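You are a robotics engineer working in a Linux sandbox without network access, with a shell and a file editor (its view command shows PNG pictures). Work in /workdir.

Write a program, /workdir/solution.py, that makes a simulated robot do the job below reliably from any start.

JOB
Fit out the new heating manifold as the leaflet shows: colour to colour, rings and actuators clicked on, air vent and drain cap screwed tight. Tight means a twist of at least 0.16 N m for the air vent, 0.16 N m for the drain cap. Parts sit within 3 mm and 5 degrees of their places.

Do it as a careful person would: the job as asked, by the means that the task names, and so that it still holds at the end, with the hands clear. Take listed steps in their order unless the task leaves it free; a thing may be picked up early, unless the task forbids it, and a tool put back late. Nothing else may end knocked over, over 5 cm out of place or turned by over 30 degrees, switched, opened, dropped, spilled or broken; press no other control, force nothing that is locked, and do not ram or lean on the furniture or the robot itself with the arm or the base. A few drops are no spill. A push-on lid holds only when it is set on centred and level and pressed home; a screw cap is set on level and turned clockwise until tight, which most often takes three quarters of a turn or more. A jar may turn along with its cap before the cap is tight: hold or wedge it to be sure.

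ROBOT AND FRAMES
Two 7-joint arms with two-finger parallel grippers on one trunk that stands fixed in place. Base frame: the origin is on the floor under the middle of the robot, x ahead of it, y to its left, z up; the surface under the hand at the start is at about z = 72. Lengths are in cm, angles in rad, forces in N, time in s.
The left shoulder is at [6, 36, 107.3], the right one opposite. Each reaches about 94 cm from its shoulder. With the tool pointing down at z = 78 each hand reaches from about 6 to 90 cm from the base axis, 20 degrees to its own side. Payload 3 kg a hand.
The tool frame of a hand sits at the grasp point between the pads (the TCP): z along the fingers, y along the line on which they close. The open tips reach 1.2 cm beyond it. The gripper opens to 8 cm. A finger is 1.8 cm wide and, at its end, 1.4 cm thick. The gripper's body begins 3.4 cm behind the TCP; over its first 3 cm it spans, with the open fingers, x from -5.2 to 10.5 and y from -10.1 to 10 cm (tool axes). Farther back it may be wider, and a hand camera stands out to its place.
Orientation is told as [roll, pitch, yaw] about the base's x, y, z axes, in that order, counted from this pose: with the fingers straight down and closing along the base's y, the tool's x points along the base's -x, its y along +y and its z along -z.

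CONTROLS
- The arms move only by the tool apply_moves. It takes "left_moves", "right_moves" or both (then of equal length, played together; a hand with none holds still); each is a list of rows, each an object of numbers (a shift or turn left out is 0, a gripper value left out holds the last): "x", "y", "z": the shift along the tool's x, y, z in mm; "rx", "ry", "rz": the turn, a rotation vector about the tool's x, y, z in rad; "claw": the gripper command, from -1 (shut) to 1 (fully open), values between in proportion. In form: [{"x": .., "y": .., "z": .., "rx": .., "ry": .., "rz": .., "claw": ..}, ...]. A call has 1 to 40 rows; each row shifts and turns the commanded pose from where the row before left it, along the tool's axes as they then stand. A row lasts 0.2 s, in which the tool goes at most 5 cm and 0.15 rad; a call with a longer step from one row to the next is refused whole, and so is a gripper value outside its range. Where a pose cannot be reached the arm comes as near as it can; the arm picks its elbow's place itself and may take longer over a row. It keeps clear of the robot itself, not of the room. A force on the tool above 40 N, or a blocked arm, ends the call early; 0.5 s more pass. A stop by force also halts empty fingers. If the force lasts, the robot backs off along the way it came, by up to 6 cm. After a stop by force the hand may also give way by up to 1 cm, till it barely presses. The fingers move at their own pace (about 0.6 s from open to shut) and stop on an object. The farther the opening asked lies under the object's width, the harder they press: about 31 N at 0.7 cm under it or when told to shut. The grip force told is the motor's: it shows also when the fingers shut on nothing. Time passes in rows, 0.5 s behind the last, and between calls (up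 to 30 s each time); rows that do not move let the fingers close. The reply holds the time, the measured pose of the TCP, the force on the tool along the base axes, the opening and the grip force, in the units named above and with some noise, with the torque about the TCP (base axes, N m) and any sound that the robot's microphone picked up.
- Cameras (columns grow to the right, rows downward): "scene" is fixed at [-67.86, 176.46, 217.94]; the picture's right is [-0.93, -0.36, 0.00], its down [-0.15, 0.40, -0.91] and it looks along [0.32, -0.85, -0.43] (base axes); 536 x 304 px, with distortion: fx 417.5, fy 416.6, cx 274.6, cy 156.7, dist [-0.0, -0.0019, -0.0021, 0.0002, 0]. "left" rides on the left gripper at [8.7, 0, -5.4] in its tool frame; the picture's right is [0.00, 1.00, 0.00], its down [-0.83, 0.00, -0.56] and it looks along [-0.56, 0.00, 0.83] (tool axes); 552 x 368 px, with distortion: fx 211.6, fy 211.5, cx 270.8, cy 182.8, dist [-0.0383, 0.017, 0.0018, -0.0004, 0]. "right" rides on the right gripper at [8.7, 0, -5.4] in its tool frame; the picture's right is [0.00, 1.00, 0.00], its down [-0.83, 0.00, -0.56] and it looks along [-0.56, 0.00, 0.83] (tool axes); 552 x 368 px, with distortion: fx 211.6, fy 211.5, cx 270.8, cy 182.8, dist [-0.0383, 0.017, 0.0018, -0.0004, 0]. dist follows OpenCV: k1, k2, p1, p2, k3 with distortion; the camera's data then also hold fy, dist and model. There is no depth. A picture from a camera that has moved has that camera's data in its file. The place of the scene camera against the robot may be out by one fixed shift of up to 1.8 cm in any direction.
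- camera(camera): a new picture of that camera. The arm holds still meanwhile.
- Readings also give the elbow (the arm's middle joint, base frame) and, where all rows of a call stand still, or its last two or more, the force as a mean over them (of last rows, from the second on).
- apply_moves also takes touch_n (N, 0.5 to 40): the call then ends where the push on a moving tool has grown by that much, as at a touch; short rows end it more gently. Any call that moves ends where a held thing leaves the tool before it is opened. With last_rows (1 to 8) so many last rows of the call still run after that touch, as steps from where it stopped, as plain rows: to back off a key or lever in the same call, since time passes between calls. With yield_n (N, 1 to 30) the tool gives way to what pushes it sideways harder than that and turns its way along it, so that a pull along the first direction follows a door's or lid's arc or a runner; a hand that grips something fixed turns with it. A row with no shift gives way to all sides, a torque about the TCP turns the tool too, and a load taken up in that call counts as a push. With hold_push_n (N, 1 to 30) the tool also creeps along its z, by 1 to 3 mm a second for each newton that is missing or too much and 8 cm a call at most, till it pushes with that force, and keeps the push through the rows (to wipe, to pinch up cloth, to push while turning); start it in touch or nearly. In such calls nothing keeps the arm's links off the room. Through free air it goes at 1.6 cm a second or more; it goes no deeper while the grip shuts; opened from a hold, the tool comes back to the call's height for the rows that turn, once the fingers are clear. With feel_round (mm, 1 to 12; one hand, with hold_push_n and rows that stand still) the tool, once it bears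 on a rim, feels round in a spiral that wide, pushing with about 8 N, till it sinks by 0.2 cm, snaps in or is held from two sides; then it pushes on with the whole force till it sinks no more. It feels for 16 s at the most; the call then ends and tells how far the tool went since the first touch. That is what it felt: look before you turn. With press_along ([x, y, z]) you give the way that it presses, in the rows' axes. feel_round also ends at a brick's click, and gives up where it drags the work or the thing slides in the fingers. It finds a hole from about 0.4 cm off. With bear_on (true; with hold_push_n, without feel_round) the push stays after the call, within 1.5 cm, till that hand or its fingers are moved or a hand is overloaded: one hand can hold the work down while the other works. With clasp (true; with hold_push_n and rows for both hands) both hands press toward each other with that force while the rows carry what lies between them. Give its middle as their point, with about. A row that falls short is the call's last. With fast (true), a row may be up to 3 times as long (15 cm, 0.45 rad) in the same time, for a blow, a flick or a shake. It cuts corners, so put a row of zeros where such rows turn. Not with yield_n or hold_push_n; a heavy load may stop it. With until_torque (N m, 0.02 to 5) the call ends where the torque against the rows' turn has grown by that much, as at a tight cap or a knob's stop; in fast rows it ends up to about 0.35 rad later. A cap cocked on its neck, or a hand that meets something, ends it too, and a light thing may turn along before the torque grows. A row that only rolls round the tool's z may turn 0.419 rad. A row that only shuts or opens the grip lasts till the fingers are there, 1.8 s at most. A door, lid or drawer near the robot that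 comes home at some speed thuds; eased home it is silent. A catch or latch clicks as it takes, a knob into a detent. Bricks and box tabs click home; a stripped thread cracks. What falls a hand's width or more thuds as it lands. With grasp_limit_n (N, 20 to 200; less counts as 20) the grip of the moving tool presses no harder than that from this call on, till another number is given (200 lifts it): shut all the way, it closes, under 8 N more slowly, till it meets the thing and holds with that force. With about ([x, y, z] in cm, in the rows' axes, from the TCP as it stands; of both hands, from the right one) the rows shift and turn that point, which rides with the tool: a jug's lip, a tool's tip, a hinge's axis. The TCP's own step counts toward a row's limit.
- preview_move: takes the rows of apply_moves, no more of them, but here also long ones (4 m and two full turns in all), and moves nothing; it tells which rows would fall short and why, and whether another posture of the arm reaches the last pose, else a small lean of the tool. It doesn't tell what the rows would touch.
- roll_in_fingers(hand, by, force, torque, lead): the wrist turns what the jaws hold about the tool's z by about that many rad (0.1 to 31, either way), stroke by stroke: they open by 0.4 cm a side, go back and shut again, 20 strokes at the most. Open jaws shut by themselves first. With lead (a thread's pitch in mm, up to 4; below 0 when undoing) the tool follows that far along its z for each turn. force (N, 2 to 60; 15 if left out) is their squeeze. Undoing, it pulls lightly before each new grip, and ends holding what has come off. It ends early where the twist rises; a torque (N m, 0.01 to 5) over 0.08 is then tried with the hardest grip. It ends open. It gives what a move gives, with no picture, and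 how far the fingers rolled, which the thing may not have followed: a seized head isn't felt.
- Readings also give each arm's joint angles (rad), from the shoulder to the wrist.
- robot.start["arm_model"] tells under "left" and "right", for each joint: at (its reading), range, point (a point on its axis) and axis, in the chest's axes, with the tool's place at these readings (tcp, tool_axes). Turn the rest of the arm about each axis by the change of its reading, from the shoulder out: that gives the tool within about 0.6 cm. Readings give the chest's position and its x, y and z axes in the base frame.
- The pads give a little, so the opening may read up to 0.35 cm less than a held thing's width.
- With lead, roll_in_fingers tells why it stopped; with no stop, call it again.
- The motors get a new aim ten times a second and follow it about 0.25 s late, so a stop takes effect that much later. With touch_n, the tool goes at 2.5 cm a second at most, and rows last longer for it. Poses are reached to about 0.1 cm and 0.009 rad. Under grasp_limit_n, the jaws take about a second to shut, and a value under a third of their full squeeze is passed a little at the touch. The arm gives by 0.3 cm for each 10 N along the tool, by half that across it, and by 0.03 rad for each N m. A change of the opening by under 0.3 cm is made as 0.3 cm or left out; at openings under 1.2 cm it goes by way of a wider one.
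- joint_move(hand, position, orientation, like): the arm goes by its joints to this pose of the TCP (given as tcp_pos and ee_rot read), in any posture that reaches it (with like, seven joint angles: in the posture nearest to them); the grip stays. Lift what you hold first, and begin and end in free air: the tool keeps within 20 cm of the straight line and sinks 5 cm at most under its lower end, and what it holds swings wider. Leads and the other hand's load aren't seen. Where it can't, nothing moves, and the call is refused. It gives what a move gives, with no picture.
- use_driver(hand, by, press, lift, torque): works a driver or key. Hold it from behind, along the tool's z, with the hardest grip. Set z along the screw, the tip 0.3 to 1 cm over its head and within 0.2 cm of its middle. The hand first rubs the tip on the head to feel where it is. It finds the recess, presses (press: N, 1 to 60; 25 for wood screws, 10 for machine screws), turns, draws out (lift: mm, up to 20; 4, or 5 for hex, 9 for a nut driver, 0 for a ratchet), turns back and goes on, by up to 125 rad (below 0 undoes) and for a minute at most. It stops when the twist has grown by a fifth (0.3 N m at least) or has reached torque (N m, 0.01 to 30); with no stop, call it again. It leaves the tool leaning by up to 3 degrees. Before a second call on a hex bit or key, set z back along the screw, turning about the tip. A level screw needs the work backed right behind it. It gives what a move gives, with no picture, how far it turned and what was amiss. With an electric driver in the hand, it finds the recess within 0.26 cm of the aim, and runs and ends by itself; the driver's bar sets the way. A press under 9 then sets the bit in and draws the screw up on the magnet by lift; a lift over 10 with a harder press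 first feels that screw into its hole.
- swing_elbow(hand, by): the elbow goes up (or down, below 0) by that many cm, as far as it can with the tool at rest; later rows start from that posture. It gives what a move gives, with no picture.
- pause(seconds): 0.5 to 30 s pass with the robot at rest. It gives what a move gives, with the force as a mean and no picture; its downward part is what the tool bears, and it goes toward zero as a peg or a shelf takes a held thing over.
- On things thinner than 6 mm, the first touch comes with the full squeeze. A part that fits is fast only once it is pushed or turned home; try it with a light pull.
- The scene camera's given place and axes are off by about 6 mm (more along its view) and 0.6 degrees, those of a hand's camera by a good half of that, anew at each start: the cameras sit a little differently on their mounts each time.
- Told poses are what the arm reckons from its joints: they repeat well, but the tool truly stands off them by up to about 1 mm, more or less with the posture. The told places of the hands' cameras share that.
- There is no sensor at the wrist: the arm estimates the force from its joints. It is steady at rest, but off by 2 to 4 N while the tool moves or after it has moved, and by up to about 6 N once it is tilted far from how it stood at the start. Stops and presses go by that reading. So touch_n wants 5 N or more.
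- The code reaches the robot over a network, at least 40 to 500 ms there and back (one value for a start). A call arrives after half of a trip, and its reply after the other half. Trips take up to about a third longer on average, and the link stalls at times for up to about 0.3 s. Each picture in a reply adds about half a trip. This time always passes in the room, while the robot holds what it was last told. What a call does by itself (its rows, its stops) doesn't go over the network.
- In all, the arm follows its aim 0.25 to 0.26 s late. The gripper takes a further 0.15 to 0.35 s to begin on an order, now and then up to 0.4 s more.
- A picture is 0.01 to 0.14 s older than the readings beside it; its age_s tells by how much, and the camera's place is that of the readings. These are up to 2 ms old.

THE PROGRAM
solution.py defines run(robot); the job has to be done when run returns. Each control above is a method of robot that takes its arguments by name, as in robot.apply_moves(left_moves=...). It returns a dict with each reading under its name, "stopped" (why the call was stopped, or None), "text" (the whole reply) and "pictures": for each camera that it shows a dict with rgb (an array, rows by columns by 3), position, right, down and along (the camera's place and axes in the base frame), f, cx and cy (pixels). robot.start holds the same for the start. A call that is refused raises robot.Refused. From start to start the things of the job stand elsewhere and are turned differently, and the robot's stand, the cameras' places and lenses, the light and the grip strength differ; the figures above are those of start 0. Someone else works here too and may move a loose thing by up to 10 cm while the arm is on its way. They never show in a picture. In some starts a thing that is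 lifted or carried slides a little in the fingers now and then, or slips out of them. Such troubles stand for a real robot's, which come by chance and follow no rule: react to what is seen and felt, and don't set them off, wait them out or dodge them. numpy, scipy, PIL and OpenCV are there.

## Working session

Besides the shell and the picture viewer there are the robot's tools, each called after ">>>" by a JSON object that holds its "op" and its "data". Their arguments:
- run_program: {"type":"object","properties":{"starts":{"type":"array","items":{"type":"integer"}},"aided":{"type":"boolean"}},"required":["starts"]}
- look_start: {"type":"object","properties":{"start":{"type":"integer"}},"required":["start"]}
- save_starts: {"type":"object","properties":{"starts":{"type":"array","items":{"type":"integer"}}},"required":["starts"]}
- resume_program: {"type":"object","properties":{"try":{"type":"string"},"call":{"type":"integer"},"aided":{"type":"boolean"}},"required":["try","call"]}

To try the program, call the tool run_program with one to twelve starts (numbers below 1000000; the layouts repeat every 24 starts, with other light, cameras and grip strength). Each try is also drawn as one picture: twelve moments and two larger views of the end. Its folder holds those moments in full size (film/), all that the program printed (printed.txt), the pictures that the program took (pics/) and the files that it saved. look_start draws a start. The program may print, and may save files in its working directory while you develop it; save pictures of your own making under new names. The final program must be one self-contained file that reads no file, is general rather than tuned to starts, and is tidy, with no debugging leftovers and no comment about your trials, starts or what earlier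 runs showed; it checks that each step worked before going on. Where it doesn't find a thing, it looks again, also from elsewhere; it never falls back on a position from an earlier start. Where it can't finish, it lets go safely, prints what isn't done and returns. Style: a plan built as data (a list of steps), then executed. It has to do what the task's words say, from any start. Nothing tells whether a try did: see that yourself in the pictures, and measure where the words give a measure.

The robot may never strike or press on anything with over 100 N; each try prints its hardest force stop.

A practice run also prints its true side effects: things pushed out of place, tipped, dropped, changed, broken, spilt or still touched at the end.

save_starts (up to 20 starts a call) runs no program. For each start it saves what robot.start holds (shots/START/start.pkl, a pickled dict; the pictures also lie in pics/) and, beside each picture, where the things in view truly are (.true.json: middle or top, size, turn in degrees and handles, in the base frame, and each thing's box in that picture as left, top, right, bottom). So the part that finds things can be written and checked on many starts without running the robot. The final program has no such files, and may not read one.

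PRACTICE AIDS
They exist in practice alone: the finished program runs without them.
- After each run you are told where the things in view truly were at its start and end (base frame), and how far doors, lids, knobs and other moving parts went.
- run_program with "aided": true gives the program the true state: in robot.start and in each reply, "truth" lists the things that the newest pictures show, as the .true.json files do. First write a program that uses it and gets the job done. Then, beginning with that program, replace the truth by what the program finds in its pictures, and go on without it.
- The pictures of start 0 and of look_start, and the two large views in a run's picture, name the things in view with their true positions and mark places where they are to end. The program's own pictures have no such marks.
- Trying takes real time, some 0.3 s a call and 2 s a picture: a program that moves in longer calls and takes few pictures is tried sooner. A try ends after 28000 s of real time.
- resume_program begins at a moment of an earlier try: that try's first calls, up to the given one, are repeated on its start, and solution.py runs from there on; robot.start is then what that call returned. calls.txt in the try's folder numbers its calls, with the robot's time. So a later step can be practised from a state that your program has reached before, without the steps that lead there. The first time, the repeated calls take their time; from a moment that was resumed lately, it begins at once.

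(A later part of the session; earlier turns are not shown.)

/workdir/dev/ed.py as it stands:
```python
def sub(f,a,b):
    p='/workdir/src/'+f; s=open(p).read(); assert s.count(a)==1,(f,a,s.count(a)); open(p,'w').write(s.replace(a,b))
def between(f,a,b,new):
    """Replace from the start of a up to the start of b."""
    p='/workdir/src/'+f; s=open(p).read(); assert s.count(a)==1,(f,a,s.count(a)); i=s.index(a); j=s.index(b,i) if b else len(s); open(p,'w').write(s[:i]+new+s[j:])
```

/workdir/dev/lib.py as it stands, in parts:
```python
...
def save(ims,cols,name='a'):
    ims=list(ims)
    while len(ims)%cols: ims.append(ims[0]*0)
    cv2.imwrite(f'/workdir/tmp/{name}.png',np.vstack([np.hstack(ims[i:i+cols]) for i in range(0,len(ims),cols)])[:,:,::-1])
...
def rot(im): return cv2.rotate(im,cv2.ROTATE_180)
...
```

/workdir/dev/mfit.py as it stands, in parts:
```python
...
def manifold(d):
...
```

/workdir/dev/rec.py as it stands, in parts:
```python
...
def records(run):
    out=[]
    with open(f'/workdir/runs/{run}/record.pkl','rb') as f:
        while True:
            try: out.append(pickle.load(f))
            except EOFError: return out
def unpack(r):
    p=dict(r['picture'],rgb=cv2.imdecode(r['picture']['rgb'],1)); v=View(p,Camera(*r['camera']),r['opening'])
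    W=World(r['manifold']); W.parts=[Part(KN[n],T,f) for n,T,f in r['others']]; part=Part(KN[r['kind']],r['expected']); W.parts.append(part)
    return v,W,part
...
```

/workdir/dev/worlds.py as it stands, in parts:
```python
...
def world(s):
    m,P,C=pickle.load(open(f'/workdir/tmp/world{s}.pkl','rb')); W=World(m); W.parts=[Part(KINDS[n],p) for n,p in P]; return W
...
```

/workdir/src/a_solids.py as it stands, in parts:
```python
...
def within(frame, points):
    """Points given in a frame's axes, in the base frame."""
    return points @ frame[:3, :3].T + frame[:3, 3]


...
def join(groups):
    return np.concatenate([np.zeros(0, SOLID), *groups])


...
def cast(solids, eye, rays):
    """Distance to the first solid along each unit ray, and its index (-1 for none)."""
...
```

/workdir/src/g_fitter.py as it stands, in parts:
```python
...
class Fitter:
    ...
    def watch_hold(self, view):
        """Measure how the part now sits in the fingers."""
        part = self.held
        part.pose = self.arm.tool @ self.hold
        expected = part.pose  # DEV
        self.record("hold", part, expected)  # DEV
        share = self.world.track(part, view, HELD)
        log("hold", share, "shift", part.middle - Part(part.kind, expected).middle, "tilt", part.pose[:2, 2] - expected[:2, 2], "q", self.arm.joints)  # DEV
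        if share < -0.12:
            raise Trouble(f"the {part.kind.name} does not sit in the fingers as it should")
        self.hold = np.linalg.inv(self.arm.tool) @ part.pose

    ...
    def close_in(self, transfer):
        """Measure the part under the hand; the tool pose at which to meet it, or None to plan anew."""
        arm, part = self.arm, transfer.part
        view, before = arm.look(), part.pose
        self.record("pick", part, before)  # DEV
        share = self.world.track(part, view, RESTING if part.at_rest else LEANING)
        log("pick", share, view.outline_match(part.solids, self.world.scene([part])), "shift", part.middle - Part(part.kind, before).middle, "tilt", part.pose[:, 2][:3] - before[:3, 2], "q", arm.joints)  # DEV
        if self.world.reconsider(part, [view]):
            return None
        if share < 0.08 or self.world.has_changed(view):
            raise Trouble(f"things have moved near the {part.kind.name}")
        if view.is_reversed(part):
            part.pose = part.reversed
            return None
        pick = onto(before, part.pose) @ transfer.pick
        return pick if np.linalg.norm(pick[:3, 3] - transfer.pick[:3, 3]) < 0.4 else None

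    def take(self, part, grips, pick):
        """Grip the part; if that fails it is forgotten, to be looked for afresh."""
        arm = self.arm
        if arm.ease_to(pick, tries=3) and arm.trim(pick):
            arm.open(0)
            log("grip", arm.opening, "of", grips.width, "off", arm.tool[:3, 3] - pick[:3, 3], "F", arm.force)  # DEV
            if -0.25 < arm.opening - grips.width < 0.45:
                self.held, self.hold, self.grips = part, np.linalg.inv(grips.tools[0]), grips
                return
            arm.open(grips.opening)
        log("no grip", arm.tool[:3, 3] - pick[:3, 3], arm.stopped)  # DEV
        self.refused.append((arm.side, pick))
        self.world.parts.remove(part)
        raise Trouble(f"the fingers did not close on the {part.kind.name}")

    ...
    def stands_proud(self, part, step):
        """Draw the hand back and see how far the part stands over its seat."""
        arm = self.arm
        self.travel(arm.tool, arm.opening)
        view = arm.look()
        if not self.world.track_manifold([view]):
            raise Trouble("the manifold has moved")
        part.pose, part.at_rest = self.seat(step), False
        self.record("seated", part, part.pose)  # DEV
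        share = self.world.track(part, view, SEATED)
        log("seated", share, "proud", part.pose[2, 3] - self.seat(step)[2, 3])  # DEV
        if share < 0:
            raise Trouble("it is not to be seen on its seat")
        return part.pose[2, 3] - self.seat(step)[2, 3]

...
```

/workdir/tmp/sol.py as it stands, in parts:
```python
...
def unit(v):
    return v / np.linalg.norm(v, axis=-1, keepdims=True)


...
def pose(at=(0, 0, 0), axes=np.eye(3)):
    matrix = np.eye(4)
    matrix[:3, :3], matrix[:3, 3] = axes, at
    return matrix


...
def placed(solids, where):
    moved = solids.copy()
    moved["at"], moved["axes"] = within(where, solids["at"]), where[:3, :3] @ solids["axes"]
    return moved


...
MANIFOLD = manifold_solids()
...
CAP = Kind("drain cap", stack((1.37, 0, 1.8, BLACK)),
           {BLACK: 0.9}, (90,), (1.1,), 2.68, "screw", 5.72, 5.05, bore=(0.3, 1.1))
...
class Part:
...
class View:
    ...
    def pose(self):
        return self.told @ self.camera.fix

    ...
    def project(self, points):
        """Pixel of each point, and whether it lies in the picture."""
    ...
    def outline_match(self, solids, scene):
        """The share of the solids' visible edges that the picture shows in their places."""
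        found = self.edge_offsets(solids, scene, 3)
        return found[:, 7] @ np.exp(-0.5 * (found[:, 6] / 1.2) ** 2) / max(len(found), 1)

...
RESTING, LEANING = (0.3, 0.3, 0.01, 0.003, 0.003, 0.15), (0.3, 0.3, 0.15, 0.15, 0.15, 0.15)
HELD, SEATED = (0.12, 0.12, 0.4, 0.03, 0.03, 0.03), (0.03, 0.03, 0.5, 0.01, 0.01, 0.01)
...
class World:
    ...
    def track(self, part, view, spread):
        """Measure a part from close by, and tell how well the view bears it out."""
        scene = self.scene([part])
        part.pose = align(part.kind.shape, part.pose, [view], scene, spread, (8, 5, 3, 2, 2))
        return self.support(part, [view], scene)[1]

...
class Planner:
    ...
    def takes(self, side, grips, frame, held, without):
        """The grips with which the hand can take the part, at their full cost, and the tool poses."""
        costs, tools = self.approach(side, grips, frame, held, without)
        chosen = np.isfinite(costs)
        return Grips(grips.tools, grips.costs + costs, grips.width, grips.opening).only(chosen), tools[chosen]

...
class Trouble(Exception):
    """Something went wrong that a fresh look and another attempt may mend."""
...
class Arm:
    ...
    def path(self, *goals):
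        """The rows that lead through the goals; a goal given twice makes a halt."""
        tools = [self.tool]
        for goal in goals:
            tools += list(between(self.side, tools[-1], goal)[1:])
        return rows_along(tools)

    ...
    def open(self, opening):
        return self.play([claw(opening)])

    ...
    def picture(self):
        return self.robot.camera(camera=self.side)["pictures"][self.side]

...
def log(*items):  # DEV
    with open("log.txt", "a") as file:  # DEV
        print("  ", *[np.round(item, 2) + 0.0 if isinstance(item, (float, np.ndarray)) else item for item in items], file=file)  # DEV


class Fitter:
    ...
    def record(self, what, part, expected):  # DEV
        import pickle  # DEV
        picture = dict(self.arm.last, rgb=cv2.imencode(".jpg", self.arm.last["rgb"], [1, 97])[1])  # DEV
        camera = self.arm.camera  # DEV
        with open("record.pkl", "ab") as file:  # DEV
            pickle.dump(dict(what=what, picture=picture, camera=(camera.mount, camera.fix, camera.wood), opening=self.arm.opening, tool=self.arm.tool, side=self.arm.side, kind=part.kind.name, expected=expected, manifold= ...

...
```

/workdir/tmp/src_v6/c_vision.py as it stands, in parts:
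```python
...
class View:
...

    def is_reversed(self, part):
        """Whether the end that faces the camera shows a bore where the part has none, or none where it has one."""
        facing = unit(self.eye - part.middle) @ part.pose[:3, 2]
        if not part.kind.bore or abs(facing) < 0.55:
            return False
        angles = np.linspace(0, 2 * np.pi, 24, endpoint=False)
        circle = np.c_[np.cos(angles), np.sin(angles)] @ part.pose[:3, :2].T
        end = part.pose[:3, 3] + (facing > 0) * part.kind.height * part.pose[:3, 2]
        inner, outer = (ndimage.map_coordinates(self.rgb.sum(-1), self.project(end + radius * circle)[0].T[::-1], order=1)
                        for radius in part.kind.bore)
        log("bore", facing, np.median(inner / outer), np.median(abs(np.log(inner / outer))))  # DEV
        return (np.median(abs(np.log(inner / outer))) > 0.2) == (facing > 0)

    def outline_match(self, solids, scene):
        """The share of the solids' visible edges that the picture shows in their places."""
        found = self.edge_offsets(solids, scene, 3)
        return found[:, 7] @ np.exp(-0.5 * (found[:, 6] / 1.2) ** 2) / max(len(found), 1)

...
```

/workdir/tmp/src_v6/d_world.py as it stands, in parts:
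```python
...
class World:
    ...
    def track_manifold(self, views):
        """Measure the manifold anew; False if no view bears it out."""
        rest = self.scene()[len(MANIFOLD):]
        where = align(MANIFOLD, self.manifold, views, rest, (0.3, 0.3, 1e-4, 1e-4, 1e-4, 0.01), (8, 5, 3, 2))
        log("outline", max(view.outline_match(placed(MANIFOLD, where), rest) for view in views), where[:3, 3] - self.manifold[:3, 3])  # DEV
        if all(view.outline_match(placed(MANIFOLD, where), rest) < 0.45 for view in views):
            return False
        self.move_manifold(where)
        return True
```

```bash
cd /workdir/dev && python3 - <<'E'
from ed import *
sub('d_world.py','''        """Measure the manifold anew; False if no view bears it out."""''','''        """Measure the manifold anew; False if no view bears it out. The farther it seems to have moved, the more it takes."""''')
sub('d_world.py','''        if all(view.outline_match(placed(MANIFOLD, where), rest) < 0.45 for view in views):
''','''        enough = min(0.27 + 0.2 * np.linalg.norm(where[:3, 3] - self.manifold[:3, 3]), 0.48)
        if all(view.outline_match(placed(MANIFOLD, where), rest) < enough for view in views):
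''')
E
cat > t30.py <<'E'
import re,glob,sys,numpy as np,collections
np.set_printoptions(precision=2,suppress=True,linewidth=200)
D=collections.defaultdict(list)
for f in glob.glob('/workdir/runs/%s*/log.txt'%sys.argv[1]):
    kind=None
    for l in open(f):
        w=l.split()
        if not w: continue
        m=re.match(r'\s*>> (.*?) (left|right)',l)
        if m: kind=m.group(1).split()[-1]
        if w[0] in('hold','pick','seated'): D[w[0],kind].append(float(w[1]))
        if w[0]=='seated': D['proud',kind].append(float(w[3]))
        if w[0]=='grip': D['grip',kind].append(float(w[1])-float(w[3]))
        if w[0]=='bore': D['bore',kind].append(float(w[3]))
        if w[0]=='pressed': D['pressed',kind].append(float(w[1]))
        if w[0]=='new': D['new',w[2]].append(float(re.findall(r'[-\d.]+',l)[-1]))
for k,v in sorted(D.items(),key=str): print(k,len(v),np.sort(v)[:5],round(np.median(v),2),np.sort(v)[-4:] if k[0] in('proud','grip','bore','pressed') else '')
E
python3 t30.py '02[69]'; grep -h -B3 "did not close" ../runs/029*/log.txt | cut -c1-210
```

```text
('bore', 'cap') 27 [0.02 0.02 0.03 0.03 0.03] 0.04 [0.1  0.16 0.19 0.21]
('bore', 'ring') 133 [0.01 0.01 0.01 0.01 0.01] 0.02 [0.04 0.44 0.74 0.86]
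('grip', 'actuator') 137 [-0.06 -0.06 -0.05 -0.05 -0.05] -0.02 [0.04 0.04 0.06 0.27]
('grip', 'cap') 29 [-0.03 -0.03 -0.03 -0.01 -0.01] 0.02 [0.04 0.04 0.05 0.05]
('grip', 'insert') 107 [-1.95 -0.08 -0.07 -0.05 -0.05] 0.02 [0.29 0.29 0.3  0.31]
('grip', 'meter') 91 [-0.05 -0.04 -0.02 -0.02 -0.02] 0.0 [0.02 0.02 0.05 0.05]
('grip', 'ring') 134 [-2.8  -2.8  -2.8  -0.03 -0.03] 0.05 [0.1  0.1  0.1  0.12]
('grip', 'thermometer') 55 [-0.07 -0.07 -0.06 -0.06 -0.06] -0.04 [-0.01 -0.01 -0.01  0.01]
('grip', 'vent') 65 [-0.22 -0.21 -0.21 -0.2  -0.19] -0.01 [0.04 0.05 0.06 0.08]
('hold', 'actuator') 136 [0.   0.   0.01 0.01 0.02] 0.68 
('hold', 'cap') 25 [0.85 0.87 0.87 0.88 0.88] 0.91 
('hold', 'insert') 109 [0.23 0.28 0.29 0.29 0.32] 0.49 
('hold', 'meter') 90 [0.02 0.08 0.17 0.18 0.2 ] 0.3 
('hold', 'ring') 128 [0.   0.29 0.53 0.53 0.56] 0.78 
('hold', 'thermometer') 65 [0.32 0.33 0.33 0.34 0.34] 0.47 
('hold', 'vent') 61 [0.37 0.41 0.42 0.44 0.44] 0.7 
('new', 'actuator') 104 [0.57 0.57 0.66 0.66 0.67] 0.81 
('new', 'cap') 24 [0.44 0.55 0.56 0.57 0.59] 0.66 
('new', 'insert') 102 [0.52 0.53 0.53 0.53 0.54] 0.67 
('new', 'meter') 97 [0.48 0.51 0.52 0.52 0.53] 0.67 
('new', 'ring') 104 [0.73 0.73 0.73 0.75 0.75] 0.79 
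('new', 'thermometer') 51 [0.56 0.72 0.72 0.73 0.73] 0.77 
('new', 'vent') 29 [0.52 0.67 0.72 0.75 0.76] 0.79 
('pick', 'actuator') 151 [-0.92 -0.7   0.5   0.6   0.6 ] 0.87 
('pick', 'cap') 27 [0.22 0.65 0.68 0.68 0.72] 0.82 
('pick', 'insert') 114 [-0.98  0.36  0.36  0.37  0.39] 0.72 
('pick', 'meter') 92 [0.25 0.29 0.31 0.33 0.33] 0.63 
('pick', 'ring') 137 [-0.98 -0.93  0.47  0.48  0.64] 0.79 
('pick', 'thermometer') 58 [0.72 0.72 0.72 0.73 0.73] 0.78 
('pick', 'vent') 75 [0.17 0.6  0.61 0.61 0.62] 0.87 
('pressed', 'actuator') 88 [-0.15 -0.11 -0.08 -0.08 -0.07] 0.0 [0.07 0.08 0.08 0.08]
('pressed', 'insert') 88 [-0.15 -0.14 -0.14 -0.13 -0.12] 0.01 [0.09 0.1  0.1  0.16]
('pressed', 'meter') 88 [-0.29 -0.21 -0.2  -0.08 -0.07] 0.01 [0.1  0.14 0.17 0.23]
('pressed', 'ring') 88 [-0.38 -0.24 -0.22 -0.18 -0.16] 0.01 [0.08 0.09 0.09 0.11]
('pressed', 'thermometer') 42 [-0.01  0.01  0.02  0.04  0.04] 0.09 [0.16 0.17 0.18 0.19]
('proud', 'actuator') 88 [-0.09 -0.09 -0.07 -0.07 -0.07] -0.04 [0.04 0.05 0.05 0.06]
('proud', 'cap') 28 [-0.09 -0.08 -0.07 -0.06 -0.06] -0.04 [-0.01 -0.01  0.    0.08]
('proud', 'insert') 91 [-0.05 -0.02 -0.01 -0.01 -0.01] 0.05 [0.2  0.22 0.25 0.26]
('proud', 'meter') 92 [-0.08 -0.07 -0.06 -0.06 -0.05] 0.0 [0.04 0.04 0.05 0.07]
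('proud', 'ring') 88 [-0.07 -0.06 -0.06 -0.06 -0.06] -0.03 [0.01 0.01 0.01 0.02]
('proud', 'thermometer') 42 [0.03 0.04 0.04 0.05 0.06] 0.1 [0.16 0.16 0.18 0.19]
('proud', 'vent') 23 [-0.15 -0.14 -0.13 -0.12 -0.12] -0.11 [-0.09 -0.07 -0.06 -0.05]
('seated', 'actuator') 88 [0.21 0.22 0.33 0.34 0.36] 0.76 
('seated', 'cap') 28 [0.48 0.59 0.73 0.74 0.74] 0.83 
('seated', 'insert') 91 [0.05 0.09 0.09 0.1  0.1 ] 0.14 
('seated', 'meter') 92 [0.15 0.17 0.19 0.21 0.21] 0.32 
('seated', 'ring') 88 [0.72 0.73 0.73 0.73 0.74] 0.84 
('seated', 'thermometer') 42 [0.43 0.44 0.45 0.45 0.45] 0.5 
('seated', 'vent') 23 [0.42 0.42 0.42 0.44 0.45] 0.58 
   bore 0.66 1.0079402 0.017122708
   grip 0.0 of 2.8 off [0.01 0.04 0.01] F [-1.8 -0.1 -1.3]
   no grip [0.01 0.03 0.01] 
   !! locking ring the fingers did not close on the locking ring [ 69.27 -13.4   74.65] calls 446
--
   >> valve insert left [90.63 26.49 73.05] set down [72.86 29.86 73.68] 8.86 lean 25.0 25.0 calls 745
   pick 0.62 0.65 shift [-0.04 -0.01  0.  ] tilt [ 0.   -0.05  0.  ] q [-0.04  1.23  0.27  0.94 -0.48  0.59 -2.76]
   no grip [-0.09  0.04 -0.08] stopped in row 15 (left hand): the force on the tool changed by as much as was asked; the commanded pose now lies on the row's line, as far along as the tool got
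   !! valve insert the fingers did not close on the valve insert [90.92 26.5  73.54] calls 753
--
   >> red actuator right [ 65.45 -35.31  74.78] set down [ 70.36 -35.5   72.9 ] 7.62 lean 37.5 52.5 calls 907
   pick 0.88 0.79 shift [0.12 0.04 0.01] tilt [ 0.   -0.01  0.  ] q [ 0.15  0.57 -0.16  2.42 -0.14 -0.5   0.18]
   no grip [ 0.1  -0.03  0.9 ] 
   !! red actuator the fingers did not close on the red actuator [ 63.86 -35.32  76.08] calls 915
--
   bore 0.65 1.0008161 0.015167239
   grip 0.0 of 2.8 off [-0.01 -0.05 -0.01] F [ 1.  -1.  -0.5]
   no grip [ 0.   -0.05 -0.01] 
   !! locking ring the fingers did not close on the locking ring [64.36 24.62 74.63] calls 434
--
   bore 0.73 0.980154 0.020045634
   grip 0.0 of 2.8 off [ 0.02 -0.03  0.02] F [-1.   3.1  2.3]
   no grip [ 0.02 -0.03  0.02] 
   !! locking ring the fingers did not close on the locking ring [67.14  5.9  74.69] calls 526
```

```bash
cd /workdir && grep -H -B2 -A4 -E "bore [-0-9.]+ [0-9.]+ 0\.(1|2|09|08)" runs/02[2-9]*/log.txt | cut -c6-200; cat src/b_models.py | sed -n 1,149p
```

```text
022_start32/log.txt-   bore 0.72 1.0131209 0.055221885
022_start32/log.txt-   bore 0.85 0.99349594 0.049369633
022_start32/log.txt:   bore 0.48 1.0134244 0.10138892
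022_start32/log.txt-   bore 0.71 1.0047408 0.0276182
022_start32/log.txt-   bore 0.92 0.9505297 0.0578584
022_start32/log.txt-   >> flip drain cap right [ 72.79 -35.85  73.8 ] 3.14 [ 72.39 -34.46  74.7 ] 1.16
022_start32/log.txt-   twisted left [-1.35  1.25  1.66  1.82 -1.24  1.57  0.49]

022_start32/log.txt-   bore 0.83 1.0017502 0.05754467
022_start32/log.txt-   bore 0.92 1.0124996 0.058819458
022_start32/log.txt:   bore 0.68 1.008334 0.081060454
022_start32/log.txt-   bore 0.83 0.9730083 0.031547047
022_start32/log.txt-   bore 0.96 0.99172956 0.020703506
022_start32/log.txt-   on seat? drain cap [-0.72  0.16] 0.17
022_start32/log.txt-   survey [78.88 -5.46 72.9 ] missing []

022_start7/log.txt-   hold 0.8 shift [-0.03  0.    0.01] tilt [0. 0.] q [-0.3   0.83  0.3   1.71 -0.15  0.64 -1.54]
022_start7/log.txt-   down [ 0.03 -0.06 -0.01]  F [-1.7 -1.2  2.1]
022_start7/log.txt:   bore -0.82 1.0062861 0.08064112
022_start7/log.txt-   bore -0.91 0.999756 0.049977496
022_start7/log.txt:   bore -0.66 1.0045125 0.08005855
022_start7/log.txt-   bore -0.82 1.0077841 0.05413919
022_start7/log.txt-   bore -0.95 0.9903022 0.035456385
022_start7/log.txt-   on seat? drain cap [-0.67  0.15] 0.27
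022_start7/log.txt-   survey [78.86 -5.5  72.9 ] missing []

023_start32/log.txt-   >> flip drain cap right [ 69.36 -22.95  73.8 ] 3.14 [ 65.53 -16.73  74.27] 21.33
023_start32/log.txt-   pick 0.8 0.95 shift [0.16 0.03 0.  ] tilt [0. 0. 0.] q [ 0.68  0.7  -0.42  2.19  0.17 -0.29  0.37]
023_start32/log.txt:   bore -0.59 0.98849404 0.09000426
023_start32/log.txt-   grip 2.68 of 2.68 off [0.05 0.01 0.  ] F [-1.2  0.5  0.9]
023_start32/log.txt-   short [ 65.52 -16.74  77.68] [ 67.21 -19.15  80.44] [ 0.51  0.75 -0.23  2.22  0.03 -0.57 -1.58]
023_start32/log.txt-   !! the arm did not get where it was sent 
023_start32/log.txt-   short [ 66.5  -20.18  77.68] [ 67.25 -19.2   80.51] [ 0.51  0.75 -0.22  2.22  0.03 -0.57 -1.72]

023_start32/log.txt-   >> drain cap left [67.44 29.51 74.27] set down [ 67.39 -19.95  72.9 ] 8.61 lean 37.5 52.5 calls 176
023_start32/log.txt-   pick 0.75 0.77 shift [-0.13  0.    0.  ] tilt [0. 0. 0.] q [ 0.18  0.6  -0.1   2.31 -0.14 -0.43  0.15]
023_start32/log.txt:   bore 0.84 1.0775213 0.09280309
023_start32/log.txt-   grip 2.72 of 2.68 off [0.01 0.   0.04] F [0.1 1.  1.3]
023_start32/log.txt-   hold 0.71 shift [-0.01 -0.05 -0.06] tilt [0. 0.] q [ 1.22  1.27 -0.66  1.2  -0.55  0.38 -1.47]
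023_start32/log.txt-   down [ 0.03 -0.01  0.03]  F [-0.4  1.9  2.7]
023_start32/log.txt-   >> drain cap right [ 67.41 -19.96  73.8 ] fit [ 74.89 -18.9   77.94] 0.36 lean 0.26 0.26 calls 190

026_start52/log.txt-   >> drain cap right [ 83.96 -29.01  73.8 ] fit [ 74.77 -14.05  77.95] 0.81 lean 7.5 7.5 calls 47
026_start52/log.txt-   pick 0.83 0.9 shift [0.03 0.01 0.  ] tilt [0. 0. 0.] q [-0.08  1.07  0.24  1.12 -0.13  0.89 -0.9 ]
026_start52/log.txt:   bore 0.78 0.98762715 0.10162847
026_start52/log.txt-   grip 2.72 of 2.68 off [-0.02 -0.04  0.09] F [ 0.9 -0.1  0.8]
026_start52/log.txt-   hold 0.88 shift [ 0.03  0.   -0.1 ] tilt [0. 0.] q [-0.06  0.94  0.46  1.4  -0.31  0.92 -1.66]
026_start52/log.txt-   outline 0.76 [0.04 0.04 0.  ]
026_start52/log.txt-   touch 5.55 [-0.02 -0.01] F [1.1 0.6 1.2] 

026_start65/log.txt-   >> drain cap right [ 72.73 -26.61  73.8 ] fit [74.85 -8.99 77.95] 1.35 lean 7.5 7.5 calls 58
026_start65/log.txt-   pick 0.8 0.88 shift [-0.05  0.02  0.  ] tilt [0. 0. 0.] q [ 0.53  0.75 -0.4   1.8   0.49  0.55 -0.3 ]
026_start65/log.txt:   bore 0.76 1.0096135 0.086534485
026_start65/log.txt-   grip 2.65 of 2.68 off [-0.03  0.   -0.07] F [ 0.6 -0.6  2. ]
026_start65/log.txt-   hold 0.93 shift [0.   0.   0.06] tilt [0. 0.] q [ 0.33  0.93  0.03  1.31  0.12  0.93 -1.82]
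026_start65/log.txt-   outline 0.76 [ 0.   -0.04  0.  ]
026_start65/log.txt-   touch 5.53 [ 0.05 -0.04] F [1.2 0.3 2. ] 

029_start83/log.txt-   >> drain cap right [ 73.17 -29.21  73.79] set down [67.29 -7.03 72.89] 5.9 lean 7.5 7.5 calls 64
029_start83/log.txt-   pick 0.9 0.94 shift [-0.05 -0.03  0.  ] tilt [0. 0. 0.] q [-0.09  0.74  0.2   1.72 -0.02  0.65 -1.23]
029_start83/log.txt:   bore 0.79 1.2485911 0.21162942
029_start83/log.txt-   >> drain cap right [ 73.12 -29.24  73.79] set down [67.29 -7.03 74.69] 11.95 lean 7.5 7.5 calls 68
029_start83/log.txt-   pick 0.89 0.95 shift [-0.01  0.01  0.  ] tilt [0. 0. 0.] q [-0.1   0.74  0.21  1.73 -0.02  0.64 -1.25]
029_start83/log.txt:   bore -0.79 1.18366 0.16043946
029_start83/log.txt-   >> drain cap right [ 73.11 -29.24  73.79] set down [67.29 -7.03 72.89] 5.4 lean 7.5 7.5 calls 71
029_start83/log.txt-   pick 0.89 0.94 shift [0.02 0.01 0.  ] tilt [0. 0. 0.] q [-0.1   0.74  0.21  1.72 -0.02  0.66 -1.24]
029_start83/log.txt:   bore 0.79 1.2159148 0.18825257
029_start83/log.txt-   grip 2.67 of 2.68 off [ 0.    0.01 -0.05] F [ 0.7 -1.2 -1.1]
029_start83/log.txt-   hold 0.91 shift [-0.03  0.04  0.05] tilt [-0.01 -0.01] q [ 0.49  0.8  -0.05  1.75  0.07  0.46 -0.04]
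029_start83/log.txt-   down [ 0.07 -0.02  0.01]  F [-0.4 -0.8  0.1]
029_start83/log.txt-   >> drain cap right [67.36 -7.05 73.79] fit [ 74.8  -13.93  77.94] 0.47 lean 0.26 0.26 calls 85

# ---------------------------------------------------------------- the kit and the hand

BOARD_TOP, BOARD_THICKNESS = 72.9, 0.9
CIRCUITS = {"red": (7.5, RED), "yellow": (2.5, YELLOW), "green": (-2.5, GREEN), "blue": (-7.5, BLUE)}
SUPPLY, RETURN, WELL, STUD = 4.0, -4.0, 13.5, -13.5


def manifold_solids():
    """The bare manifold; its frame lies on the board under its middle, x from return to supply."""
    groups = [box((-2.3, 2.3), (-9.6, 9.6), (3.3, 3.6), PALE)]
    for x, colour in ((RETURN, BLUE), (SUPPLY, RED)):
        groups += [box((x - 1.68, x + 1.68), (-15.55, 15.5), (1.0, 4.4), PALE),
                   box((-7.75, 7.75), np.sign(x) * np.array([9.75, 11.75]), (0, 0.85), PALE),
                   stack((1.33, 4.4, 5.0, colour), (0.94, 5.0, 6.0, BRASS), at=(x, WELL, 0)),
                   stack((1.29, 4.4, 4.95, BRASS), (0.52, 4.95, 5.9, BRASS), at=(x, STUD, 0)),
                   placed(stack((1.45, 15.5, 16.2, BRASS), (1.3, 16.2, 17.2, colour)),
                          pose((x, 0, 2.7), turn((-np.pi / 2, 0, 0))))]
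        groups += [placed(stack((1.05, 5.68, 6.2, BRASS), (0.8, 6.2, 7.1, BRASS)),
                          pose((0, y, 2.7), turn((0, np.sign(x) * np.pi / 2, 0))))
                   for y, _ in CIRCUITS.values()]
    for y, colour in CIRCUITS.values():
        groups += [box((-1.08, 1.08), (y - 2.0, y + 2.0), (3.6, 3.62), colour),
                   stack((1.49, 4.4, 6.0, BRASS), at=(SUPPLY, y, 0)),
                   stack((1.8, 4.4, 4.95, colour), (1.8, 4.95, 5.05, BRASS), (1.45, 5.05, 6.0, BRASS),
                         at=(RETURN, y, 0))]
    return join(groups)


MANIFOLD = manifold_solids()
BOARD = box((-18.15, 10.15), (-39.45, 40.35), (-BOARD_THICKNESS, 0), WOOD)
TABLE_TOP = box((-23.5, 50), (-59, 60), (-4, -BOARD_THICKNESS), TABLE)
LEAFLET = join([placed(box((0, 0.4), (-20.5, 21.5), (0, 32.7), PALE), pose((11.5, 0, -0.9), turn((0, 0.62, 0)))),
                box((11.7, 30.7), (-20.5, 21.5), (-0.9, -0.7), PALE)])
HOLDERS = join([stack((1.25, 0, 0.6, WOOD), at=(x, y, 0)) for x in (-14.2, -7.4, -0.6, 6.2) for y in (-22.5, 23.5)]
               + [stack((0.8, 0, 1.2, WOOD), at=(x, 37.1, 0)) for x in (-7.4, -0.6)])
BENCH = join([BOARD, TABLE_TOP, LEAFLET, HOLDERS])


@dataclass(eq=False)
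class Kind:
    """A sort of part. Heights count from its foot; seat and mouth from the board."""
    name: str
    shape: np.ndarray
    marks: dict          # colour -> height of the patch by which the part is spotted
    side_rests: tuple    # tilts in which it can lie
    grips: tuple         # heights at which it may be gripped
    width: float         # width between the fingers
    fastening: str       # push, click or screw
    mouth: float         # height of its foot under which it is surely past its seat's rims
    seat: float          # height of its foot when it is home
    crown: tuple = None  # height of the face on which fingertips can push it, and their opening for that
    bore: tuple = None   # if its ends differ by a bore alone: radii that lie inside and outside that bore

    @property
    def height(self):
        return (self.shape["at"][:, 2] + self.shape["half"][:, 2]).max()

    @property
    def radius(self):
        return self.shape["half"][:, 0].max()

    @property
    def girth(self):
        """The largest radius near the heights at which it is gripped."""
        near = abs(self.shape["at"][:, 2] - self.grips[0]) < self.shape["half"][:, 2] + 0.5
        return self.shape["half"][near, 0].max()

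    @property
    def waist(self):
        """The heights between which it has about that radius."""
        shares = self.shape["half"][:, 0] / self.girth
        drums = self.shape[(shares > 0.94) & (shares <= 1)]
        return (drums["at"][:, 2] - drums["half"][:, 2]).min(), (drums["at"][:, 2] + drums["half"][:, 2]).max()


def actuator(name):
    colour = CIRCUITS[name][1]
    shape = stack((1.88, 0, 2.7, PALE), (1.88, 2.7, 4.7, colour), (1.65, 4.7, 5.0, colour), (0.75, 5.0, 5.2, PALE))
    return Kind(name + " actuator", shape, {colour: 3.9}, (90,), (4.1, 3.2), 3.7, "click", 5.8, 5.1, (5.2, 0))


def thermometer(name, colour):
    shape = stack((0.4, 0, 1.6, PALE), (1.8, 1.6, 2.78, colour), (1.5, 2.78, 2.8, PALE))
    return Kind(name + " thermometer", shape,
                {colour: 2.2, PALE: 2.7}, (49, 90), (2.25,), 3.5, "push", 5.72, 4.4, (2.8, 0))


CAP = Kind("drain cap", stack((1.37, 0, 1.8, BLACK)),
           {BLACK: 0.9}, (90,), (1.1,), 2.68, "screw", 5.72, 5.05, bore=(0.3, 1.1))
VENT = Kind("air vent", stack((1.09, 0, 1.4, BRASS), (1.45, 1.4, 3.55, BRASS), (1.53, 3.55, 4.48, BRASS),
                              (0.49, 4.48, 5.27, BLACK)),
            {BRASS: 2.6}, (90,), (3.4, 2.7), 3.0, "screw", 5.72, 5.05)
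METER = Kind("flow meter", stack((0.58, 0, 0.15, BRASS), (0.68, 0.15, 0.55, BRASS), (0.69, 0.55, 0.82, BLACK),
                                 (0.68, 0.82, 1.66, BRASS), (1.01, 1.66, 2.4, BLACK), (0.65, 2.4, 4.36, PALE),
                                 (0.65, 4.36, 4.61, RED), (0.65, 4.61, 5.7, PALE)),
             {PALE: 4.0, BLACK: 2.0}, (78, 97), (4.6, 3.8), 1.2, "push", 5.72, 4.4, (5.7, 0))
RING = Kind("locking ring", stack((1.45, 0, 1.6, RED)),
            {RED: 0.8}, (90,), (1.0,), 2.8, "click", 7.6, 6.0, (1.6, 1.9), (0.88, 1.27))
INSERT = Kind("valve insert", stack((0.66, 0, 0.2, BRASS), (0.78, 0.2, 0.55, BRASS), (0.79, 0.55, 0.82, BLACK),
                                    (0.78, 0.82, 1.6, BRASS), (1.08, 1.6, 2.6, BRASS), (0.18, 2.6, 3.1, PALE)),
              {BRASS: 1.9}, (154, 80), (2.2, 2.5), 1.95, "push", 5.72, 4.4, (2.6, 0.9))
ACTUATORS = {name: actuator(name) for name in CIRCUITS}
RED_DIAL, BLUE_DIAL = thermometer("red", RED), thermometer("blue", BLUE)


@dataclass(eq=False)
class Part:
    kind: Kind
    pose: np.ndarray     # foot and axes in the base frame
    fitted: bool = False
    at_rest: bool = False    # in one of its kind's resting poses on level ground

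    @property
    def solids(self):
        return placed(self.kind.shape, self.pose)

    @property
    def middle(self):
        return self.pose[:3, 3] + self.pose[:3, 2] * self.kind.height / 2

    @property
    def tilt(self):
        return math.acos(np.clip(self.pose[2, 2], -1, 1))

    @property
    def reversed(self):
        """Its pose when turned end for end in its place."""
        return self.pose @ pose(UP * self.kind.height, np.diag([1.0, -1.0, -1.0]))

    def stands_on(self, seat):
        x, y, z = self.pose[:3, 3] - seat[:3, 3]
        return math.hypot(x, y) < 0.3 and -0.5 < z < 1.5 and self.tilt < 0.12


def hand_solids(opening):
    """Gripper, camera and wrist in the tool frame."""
    groups = [box((-2.0, 2.0), (-10.2, 10.2), (-7.5, -3.4), ANY), box((-3.2, 3.2), (-10.2, 10.2), (-11, -7.5), ANY),
              box((-5.2, -2.0), (-1.8, 1.8), (-8.5, -4.6), ANY), box((3.2, 9.0), (-1.4, 1.4), (-9.5, -7.5), ANY),
              placed(box((-1.4, 1.4), (-1.4, 1.4), (-2.9, -0.1), ANY), pose((8.7, 0, -5.4), turn((0, -0.59, 0)))),
              stack((4.8, -25, -11, ANY))]
    for side in (-1, 1):
        finger = join([box((-0.9, 0.9), (0, side * 1.4), (-0.8, 1.2), ANY),
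                       box((-1.0, 1.0), (side * 0.8, side * 2.6), (-3.4, -2.2), ANY),
                       placed(box((-0.9, 0.9), (0, side * 1.05), (-2.5, 0), ANY),
                              pose((0, side * 0.5, -0.6), turn((side * 0.53, 0, 0))))])
        groups.append(placed(finger, pose((0, side * opening / 2, 0))))
    return join(groups)
```

```bash
cd /workdir/dev && cat > t31.py <<'E'
from rec import *
ims=[]
for d in sorted(glob.glob('/workdir/runs/02[2-9]_*')):
    run=os.path.basename(d)
    if not os.path.exists(d+'/record.pkl'): continue
    for i,r in enumerate(records(run)):
        if r['what']=='pick' and r['kind'] in('drain cap','locking ring'):
            if r['kind']=='locking ring' and abs(r['expected'][2,2]-1)<1e-3 and not (run[-2:] in('32','76','02')) : continue
            v,W,p=unpack(r)
            if W.track(p,v,RESTING)<0.3: continue
            facing=unit(v.eye-p.middle)@p.pose[:3,2]
            if abs(facing)<.55: continue
            a=np.linspace(0,2*np.pi,24,endpoint=False); c=np.c_[np.cos(a),np.sin(a)]@p.pose[:3,:2].T
            end=p.pose[:3,3]+(facing>0)*p.kind.height*p.pose[:3,2]
            inn,out=(ndimage.map_coordinates(v.rgb.sum(-1),v.project(end+rad*c)[0].T[::-1],order=1) for rad in p.kind.bore)
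            l=np.log(inn/out); s=np.median(abs(l))
            if s>0.085:
                q=(v.project(p.middle)[0]).astype(int); im=np.pad(v.picture['rgb'],((40,40),(40,40),(0,0)))[q[1]:q[1]+80,q[0]:q[0]+80]
                im=rot(cv2.resize(np.clip(im*(2.5 if p.kind is CAP else 1.3),0,255).astype('u1'),(240,240),interpolation=cv2.INTER_CUBIC)).copy()
                cv2.putText(im,f"{run[:3]}_{run[9:]} {np.median(l):.2f} {s:.2f}",(3,14),0,.5,(0,255,255),1); ims.append(im)
print(len(ims)); save(ims[:30],6)
E
export OMP_NUM_THREADS=1; python3 t31.py
```

```text
16
```

View /workdir/tmp/a.png

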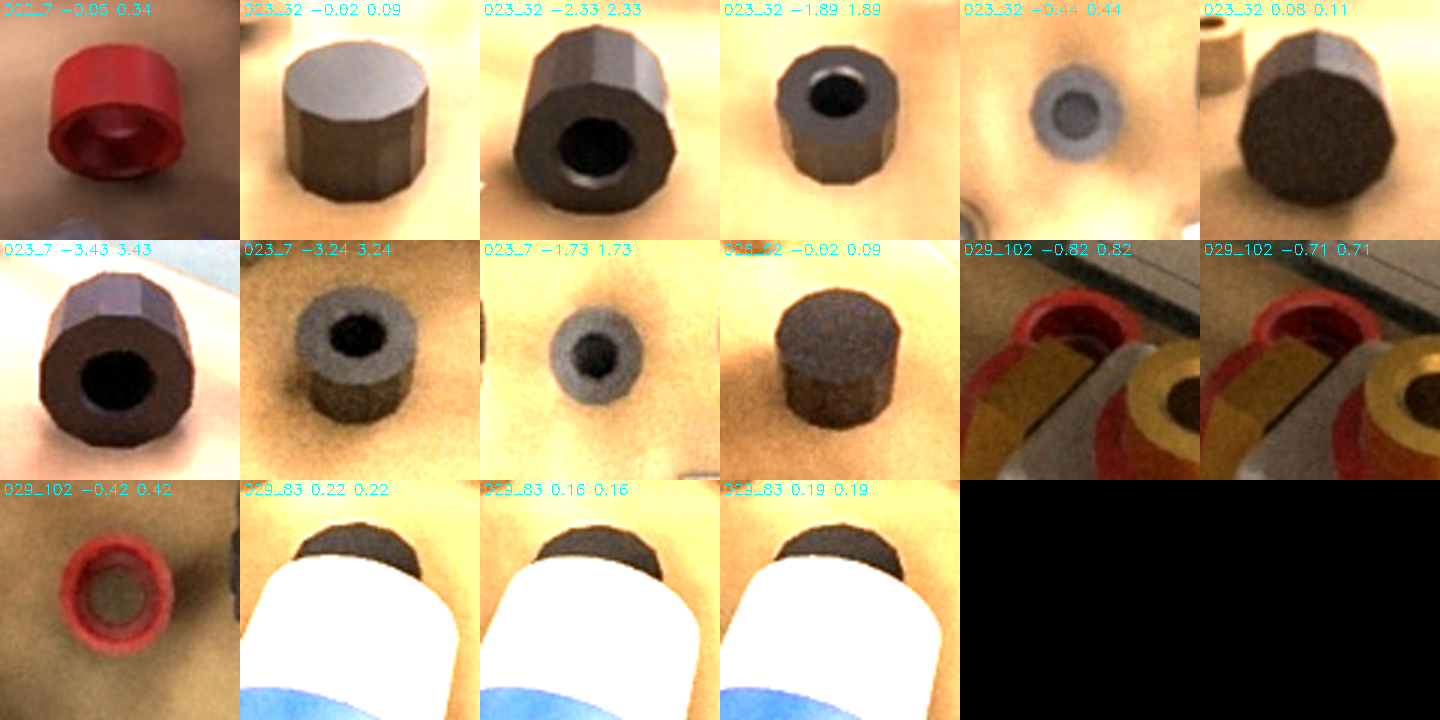

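```bash
cd /workdir/dev && python3 - <<'E'
from ed import *
between('c_vision.py','    def is_reversed(self','    def outline_match','''    def is_reversed(self, part, scene):
        """Whether the end that faces the camera shows a bore where the part has none, or none where it has one."""
        facing = unit(self.eye - part.middle) @ part.pose[:3, 2]
        if not part.kind.bore or abs(facing) < 0.55:
            return False
        angles = np.linspace(0, 2 * np.pi, 24, endpoint=False)
        circle = np.c_[np.cos(angles), np.sin(angles)] @ part.pose[:3, :2].T
        end = part.pose[:3, 3] + (facing > 0) * part.kind.height * part.pose[:3, 2]
        circles, scene = [end + radius * circle for radius in part.kind.bore], join([scene, self.hand])
        scene["half"] += 0.1
        clear = np.all([cast(scene, self.eye, unit(points - self.eye))[0] > np.linalg.norm(points - self.eye, axis=1)
                        for points in circles], 0)
        inner, outer = (ndimage.map_coordinates(self.rgb.sum(-1), self.project(points[clear])[0].T[::-1], order=1) + 1
                        for points in circles)
        log("bore", facing, clear.sum(), np.median(abs(np.log(inner / outer))) if clear.any() else 0)  # DEV
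        return clear.sum() > 5 and (np.median(abs(np.log(inner / outer))) > 0.2) == (facing > 0)

''')
sub('g_fitter.py','view.is_reversed(part)','view.is_reversed(part, self.world.scene([part]))')
sub('g_fitter.py','if -0.25 < arm.opening - grips.width < 0.45:','if -0.35 < arm.opening - grips.width < 0.45:')
sub('g_fitter.py','''        if share < 0:
''','''        if share < -0.12:
''')
E
grep -n "def join" -A4 ../src/a_solids.py; cat > t32.py <<'E'
from rec import *
L=[]
sol.log=lambda *a: L.append(a)
for run in ('022_start7','023_start32','023_start7','029_start102','029_start83','029_start76'):
    for i,r in enumerate(records(run)):
        if r['what']=='pick' and r['kind'] in('drain cap','locking ring'):
            v,W,p=unpack(r)
            if W.track(p,v,RESTING)<0.3: continue
            L.clear(); x=v.is_reversed(p,W.scene([p]))
            if L and (x or L[0][2]<24 or L[0][3]>.1): print(run,i,r['kind'],x,np.round(L[0][1:],2))
# an empty seat taken for a seated part
for run in ('029_start83','026_start55'):
    R=records(run)
    for i,r in enumerate(R):
        if r['what']=='seated' and r['kind'] in ('valve insert','flow meter'):
            v,W,p=unpack(r); a=W.track(p,v,SEATED)
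            if within(np.linalg.inv(W.manifold),p.middle)[1]>-5:
                q=Part(p.kind,pose((0,-5,0))@r['expected']); W.parts.append(q); print(run,r['kind'],round(a,2),'empty',round(W.track(q,v,SEATED),2))
E
export OMP_NUM_THREADS=1; python3 t32.py
```

```text
76:def join(groups):
77-    return np.concatenate([np.zeros(0, SOLID), *groups])
78-
79-
80-def placed(solids, where):
022_start7 0 locking ring True [-1.   24.    0.04]
022_start7 2 locking ring True [ 0.62 24.    0.33]
022_start7 11 drain cap True [-0.76 24.    0.04]
022_start7 13 drain cap True [-0.77 24.    0.05]
022_start7 15 drain cap True [-0.77 24.    0.08]
022_start7 17 drain cap True [-0.77 24.    0.07]
022_start7 19 drain cap True [-0.77 24.    0.04]
022_start7 21 drain cap True [-0.77 24.    0.04]
022_start7 23 drain cap True [-0.77 24.    0.03]
022_start7 25 drain cap True [-0.77 24.    0.05]
022_start7 27 drain cap True [-0.77 24.    0.07]
023_start32 0 drain cap True [-8.3e-01  2.4e+01  2.0e-02]
023_start32 2 drain cap True [-0.59 24.    0.09]
023_start32 7 drain cap True [ 0.82 24.    2.18]
023_start32 14 drain cap True [ 0.83 24.    1.84]
023_start32 15 drain cap False [-1.   24.    0.44]
023_start32 19 drain cap False [ 0.84 24.    0.11]
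023_start7 0 drain cap True [-0.82 24.    0.05]
023_start7 2 drain cap True [-1.   24.    0.05]
023_start7 4 drain cap True [ 0.85 24.    2.94]
023_start7 11 drain cap True [ 0.82 24.    3.03]
023_start7 12 drain cap False [-1.  24.   1.7]
029_start102 36 locking ring True [ 0.75 13.    0.88]
029_start102 37 locking ring False [-0.74 12.    0.74]
029_start102 39 locking ring False [-1.   24.    0.42]
029_start83 1 drain cap False [0.79 0.   0.  ]
029_start83 2 drain cap False [-0.79  0.    0.  ]
029_start83 3 drain cap False [0.79 0.   0.  ]
029_start83 flow meter 0.3 empty -0.39
029_start83 flow meter 0.27 empty -0.34
029_start83 flow meter 0.33 empty -0.35
029_start83 valve insert 0.15 empty -0.13
029_start83 valve insert 0.12 empty -0.08
029_start83 valve insert 0.12 empty -0.1
026_start55 flow meter 0.19 empty -0.31
026_start55 flow meter 0.28 empty -0.35
026_start55 flow meter 0.47 empty -0.39
026_start55 valve insert 0.15 empty -0.08
026_start55 valve insert 0.13 empty 0
026_start55 valve insert 0.13 empty -0.15
026_start55 valve insert 0.15 empty -0.1
026_start55 valve insert 0.05 empty -0.06
```

```bash
cd /workdir/dev && python3 - <<'E'
from ed import *
sub('g_fitter.py','''        if share < -0.12:
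            raise Trouble("it is not''','''        if share < -0.02:
            raise Trouble("it is not''')
E
cd ..; grep -h "twisted\|unreached\|refused\|short" runs/029*/log.txt | cut -c1-150 | head -60; for d in runs/029*; do echo $d $(grep stroke $d/log.txt | awk '{n=$2; if(n==0&&NR>1) printf "%d ", last+1; last=n} END{print last+1}'); done
```

```text
   twisted right [63.    7.45 75.43] [ 1.54  1.33 -0.92  1.77  0.07  0.04  1.38]
   untwisted [ 62.01 -30.04 104.01] [ 0.24  0.08 -0.14  2.06  0.01  1.01  0.1 ] 
   twisted left [ 66.87 -11.42  76.47] [ 0.5   1.04  0.12  1.37 -1.95  0.18  2.  ]
   untwisted [ 61.98  29.97 104.06] [ 0.14  0.08 -0.03  2.06  0.    1.01  0.1 ] 
   twisted left [72.04 14.08 89.91] [-0.49  0.83  0.91  1.76 -0.72  0.71 -0.2 ]
   untwisted [ 61.95  30.   104.01] [ 0.17  0.08 -0.07  2.06  0.01  1.01  0.1 ] 
   twisted left [65.93 48.   99.88] [-1.13  0.47  1.04  1.9  -0.46  1.04  0.11]
   untwisted [ 61.98  29.99 103.98] [0.11 0.08 0.   2.06 0.   1.01 0.11] 
   twisted left [65.89 48.02 99.97] [ 0.65  0.41 -0.94  1.91  0.39  1.01 -0.45]
   untwisted [ 61.98  29.96 103.97] [ 0.22  0.08 -0.12  2.05  0.01  1.01  0.11] 
   twisted right [74.55 -8.35 85.36] [-0.52  1.15  0.95  1.82 -0.33  0.02 -0.9 ]
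   untwisted [ 62.02 -29.98 104.03] [0.08 0.08 0.03 2.06 0.   1.01 0.11] 
   twisted left [ 62.69 -11.64  74.82] [ 1.51  1.34 -0.91  1.64 -0.19  0.09  1.61]
   untwisted [ 62.02  30.06 104.03] [ 0.22  0.08 -0.11  2.06  0.01  1.01  0.1 ] 
   twisted right [63.24  1.68 75.27] [ 1.51  1.26 -0.94  1.88 -0.26 -0.01  1.69]
   untwisted [ 62.01 -30.01 103.99] [ 0.21  0.08 -0.11  2.06  0.01  1.01  0.1 ] 
   twisted left [66.97 15.81 76.53] [-0.22  0.96  0.33  1.72 -1.88 -0.25  1.01]
   untwisted [ 61.99  29.97 104.05] [0.05 0.08 0.06 2.06 0.   1.01 0.1 ] 
   twisted right [ 70.11 -35.01  76.23] [ 1.    1.13 -0.91  1.96 -0.44  0.26 -1.17]
   untwisted [ 61.97 -29.99 104.  ] [ 0.21  0.08 -0.1   2.06  0.01  1.01  0.1 ] 
   twisted right [74.44 -8.41 85.41] [-0.51  1.13  0.93  1.83 -0.26  0.01 -0.95]
   untwisted [ 61.99 -29.98 104.03] [ 0.16  0.08 -0.05  2.06  0.01  1.01  0.1 ] 
   twisted right [ 66.   -48.12  99.94] [ 0.8   0.55 -1.14  1.88  0.56  1.09 -0.56]
   untwisted [ 62.01 -29.95 104.04] [ 0.24  0.08 -0.13  2.06  0.01  1.01  0.1 ] 
   twisted left [66.   47.9  99.88] [-1.14  0.48  1.05  1.89 -0.48  1.06  0.12]
   untwisted [ 62.07  30.   103.97] [0.11 0.08 0.   2.05 0.   1.02 0.11] 
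   twisted left [65.8  48.18 99.89] [-1.2   0.52  1.13  1.9  -0.55  1.06  0.16]
   untwisted [ 62.01  30.03 104.03] [ 0.14  0.08 -0.04  2.05  0.    1.01  0.1 ] 
   twisted left [ 66.7  -15.82  77.68] [ 0.26  1.2   0.5   1.28 -1.74  0.17  1.24]
   untwisted [ 66.67 -16.02 104.05] [ 0.01  0.77  0.84  1.56 -1.16  0.42  0.72] 
   twisted left [ 65.94  48.09 100.08] [-1.23  0.57  1.18  1.88 -0.6   1.1   0.18]
   untwisted [ 62.02  29.96 104.06] [0.11 0.08 0.   2.05 0.   1.01 0.11] 
   twisted left [66.33  4.97 81.06] [-0.2   0.87  0.62  1.82 -1.96  0.24 -1.66]
   untwisted [ 62.    30.02 104.  ] [0.09 0.08 0.02 2.05 0.   1.01 0.11] 
   twisted left [67.18 15.74 76.67] [-0.2   0.93  0.3   1.78 -1.65 -0.25  0.79]
   untwisted [ 61.99  30.03 104.01] [0.02 0.07 0.09 2.06 0.   1.   0.1 ] 
   twisted right [74.66 -3.39 85.5 ] [-0.42  1.22  0.91  1.7  -0.75  0.   -0.48]
   untwisted [ 62.02 -30.05 104.06] [ 0.13  0.08 -0.02  2.06  0.    1.01  0.11] 
   twisted left [66.97 15.79 76.65] [-0.04  0.93  0.11  1.7  -1.78 -0.39  1.03]
   untwisted [ 61.99  29.99 103.98] [0.1  0.08 0.   2.06 0.   1.01 0.1 ] 
   twisted right [62.61  7.54 75.64] [-0.07  1.31  1.01  1.71 -2.3   1.26  2.08]
   untwisted [ 61.95 -30.01 103.99] [ 0.15  0.08 -0.04  2.06  0.    1.01  0.11] 
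   twisted right [ 66.05 -48.   100.01] [-1.09  0.45  1.    1.9  -0.44  1.03  0.08]
   untwisted [ 61.99 -29.99 104.01] [ 0.14  0.08 -0.03  2.05  0.    1.01  0.1 ] 
   twisted left [74.76 -2.79 85.59] [-0.26  1.24  0.98  1.43 -0.7   0.52 -0.65]
   untwisted [ 62.01  30.08 103.99] [ 0.15  0.08 -0.04  2.06  0.    1.01  0.1 ] 
runs/029_start102 11 12
runs/029_start73 11 11
runs/029_start74 12 11
runs/029_start75 10 11
runs/029_start76 12 11
runs/029_start77 12 11
runs/029_start79 12 11
runs/029_start80 11 11
runs/029_start81 11 11
runs/029_start82 11 11
runs/029_start83 12 12
runs/029_start88 11 11
```

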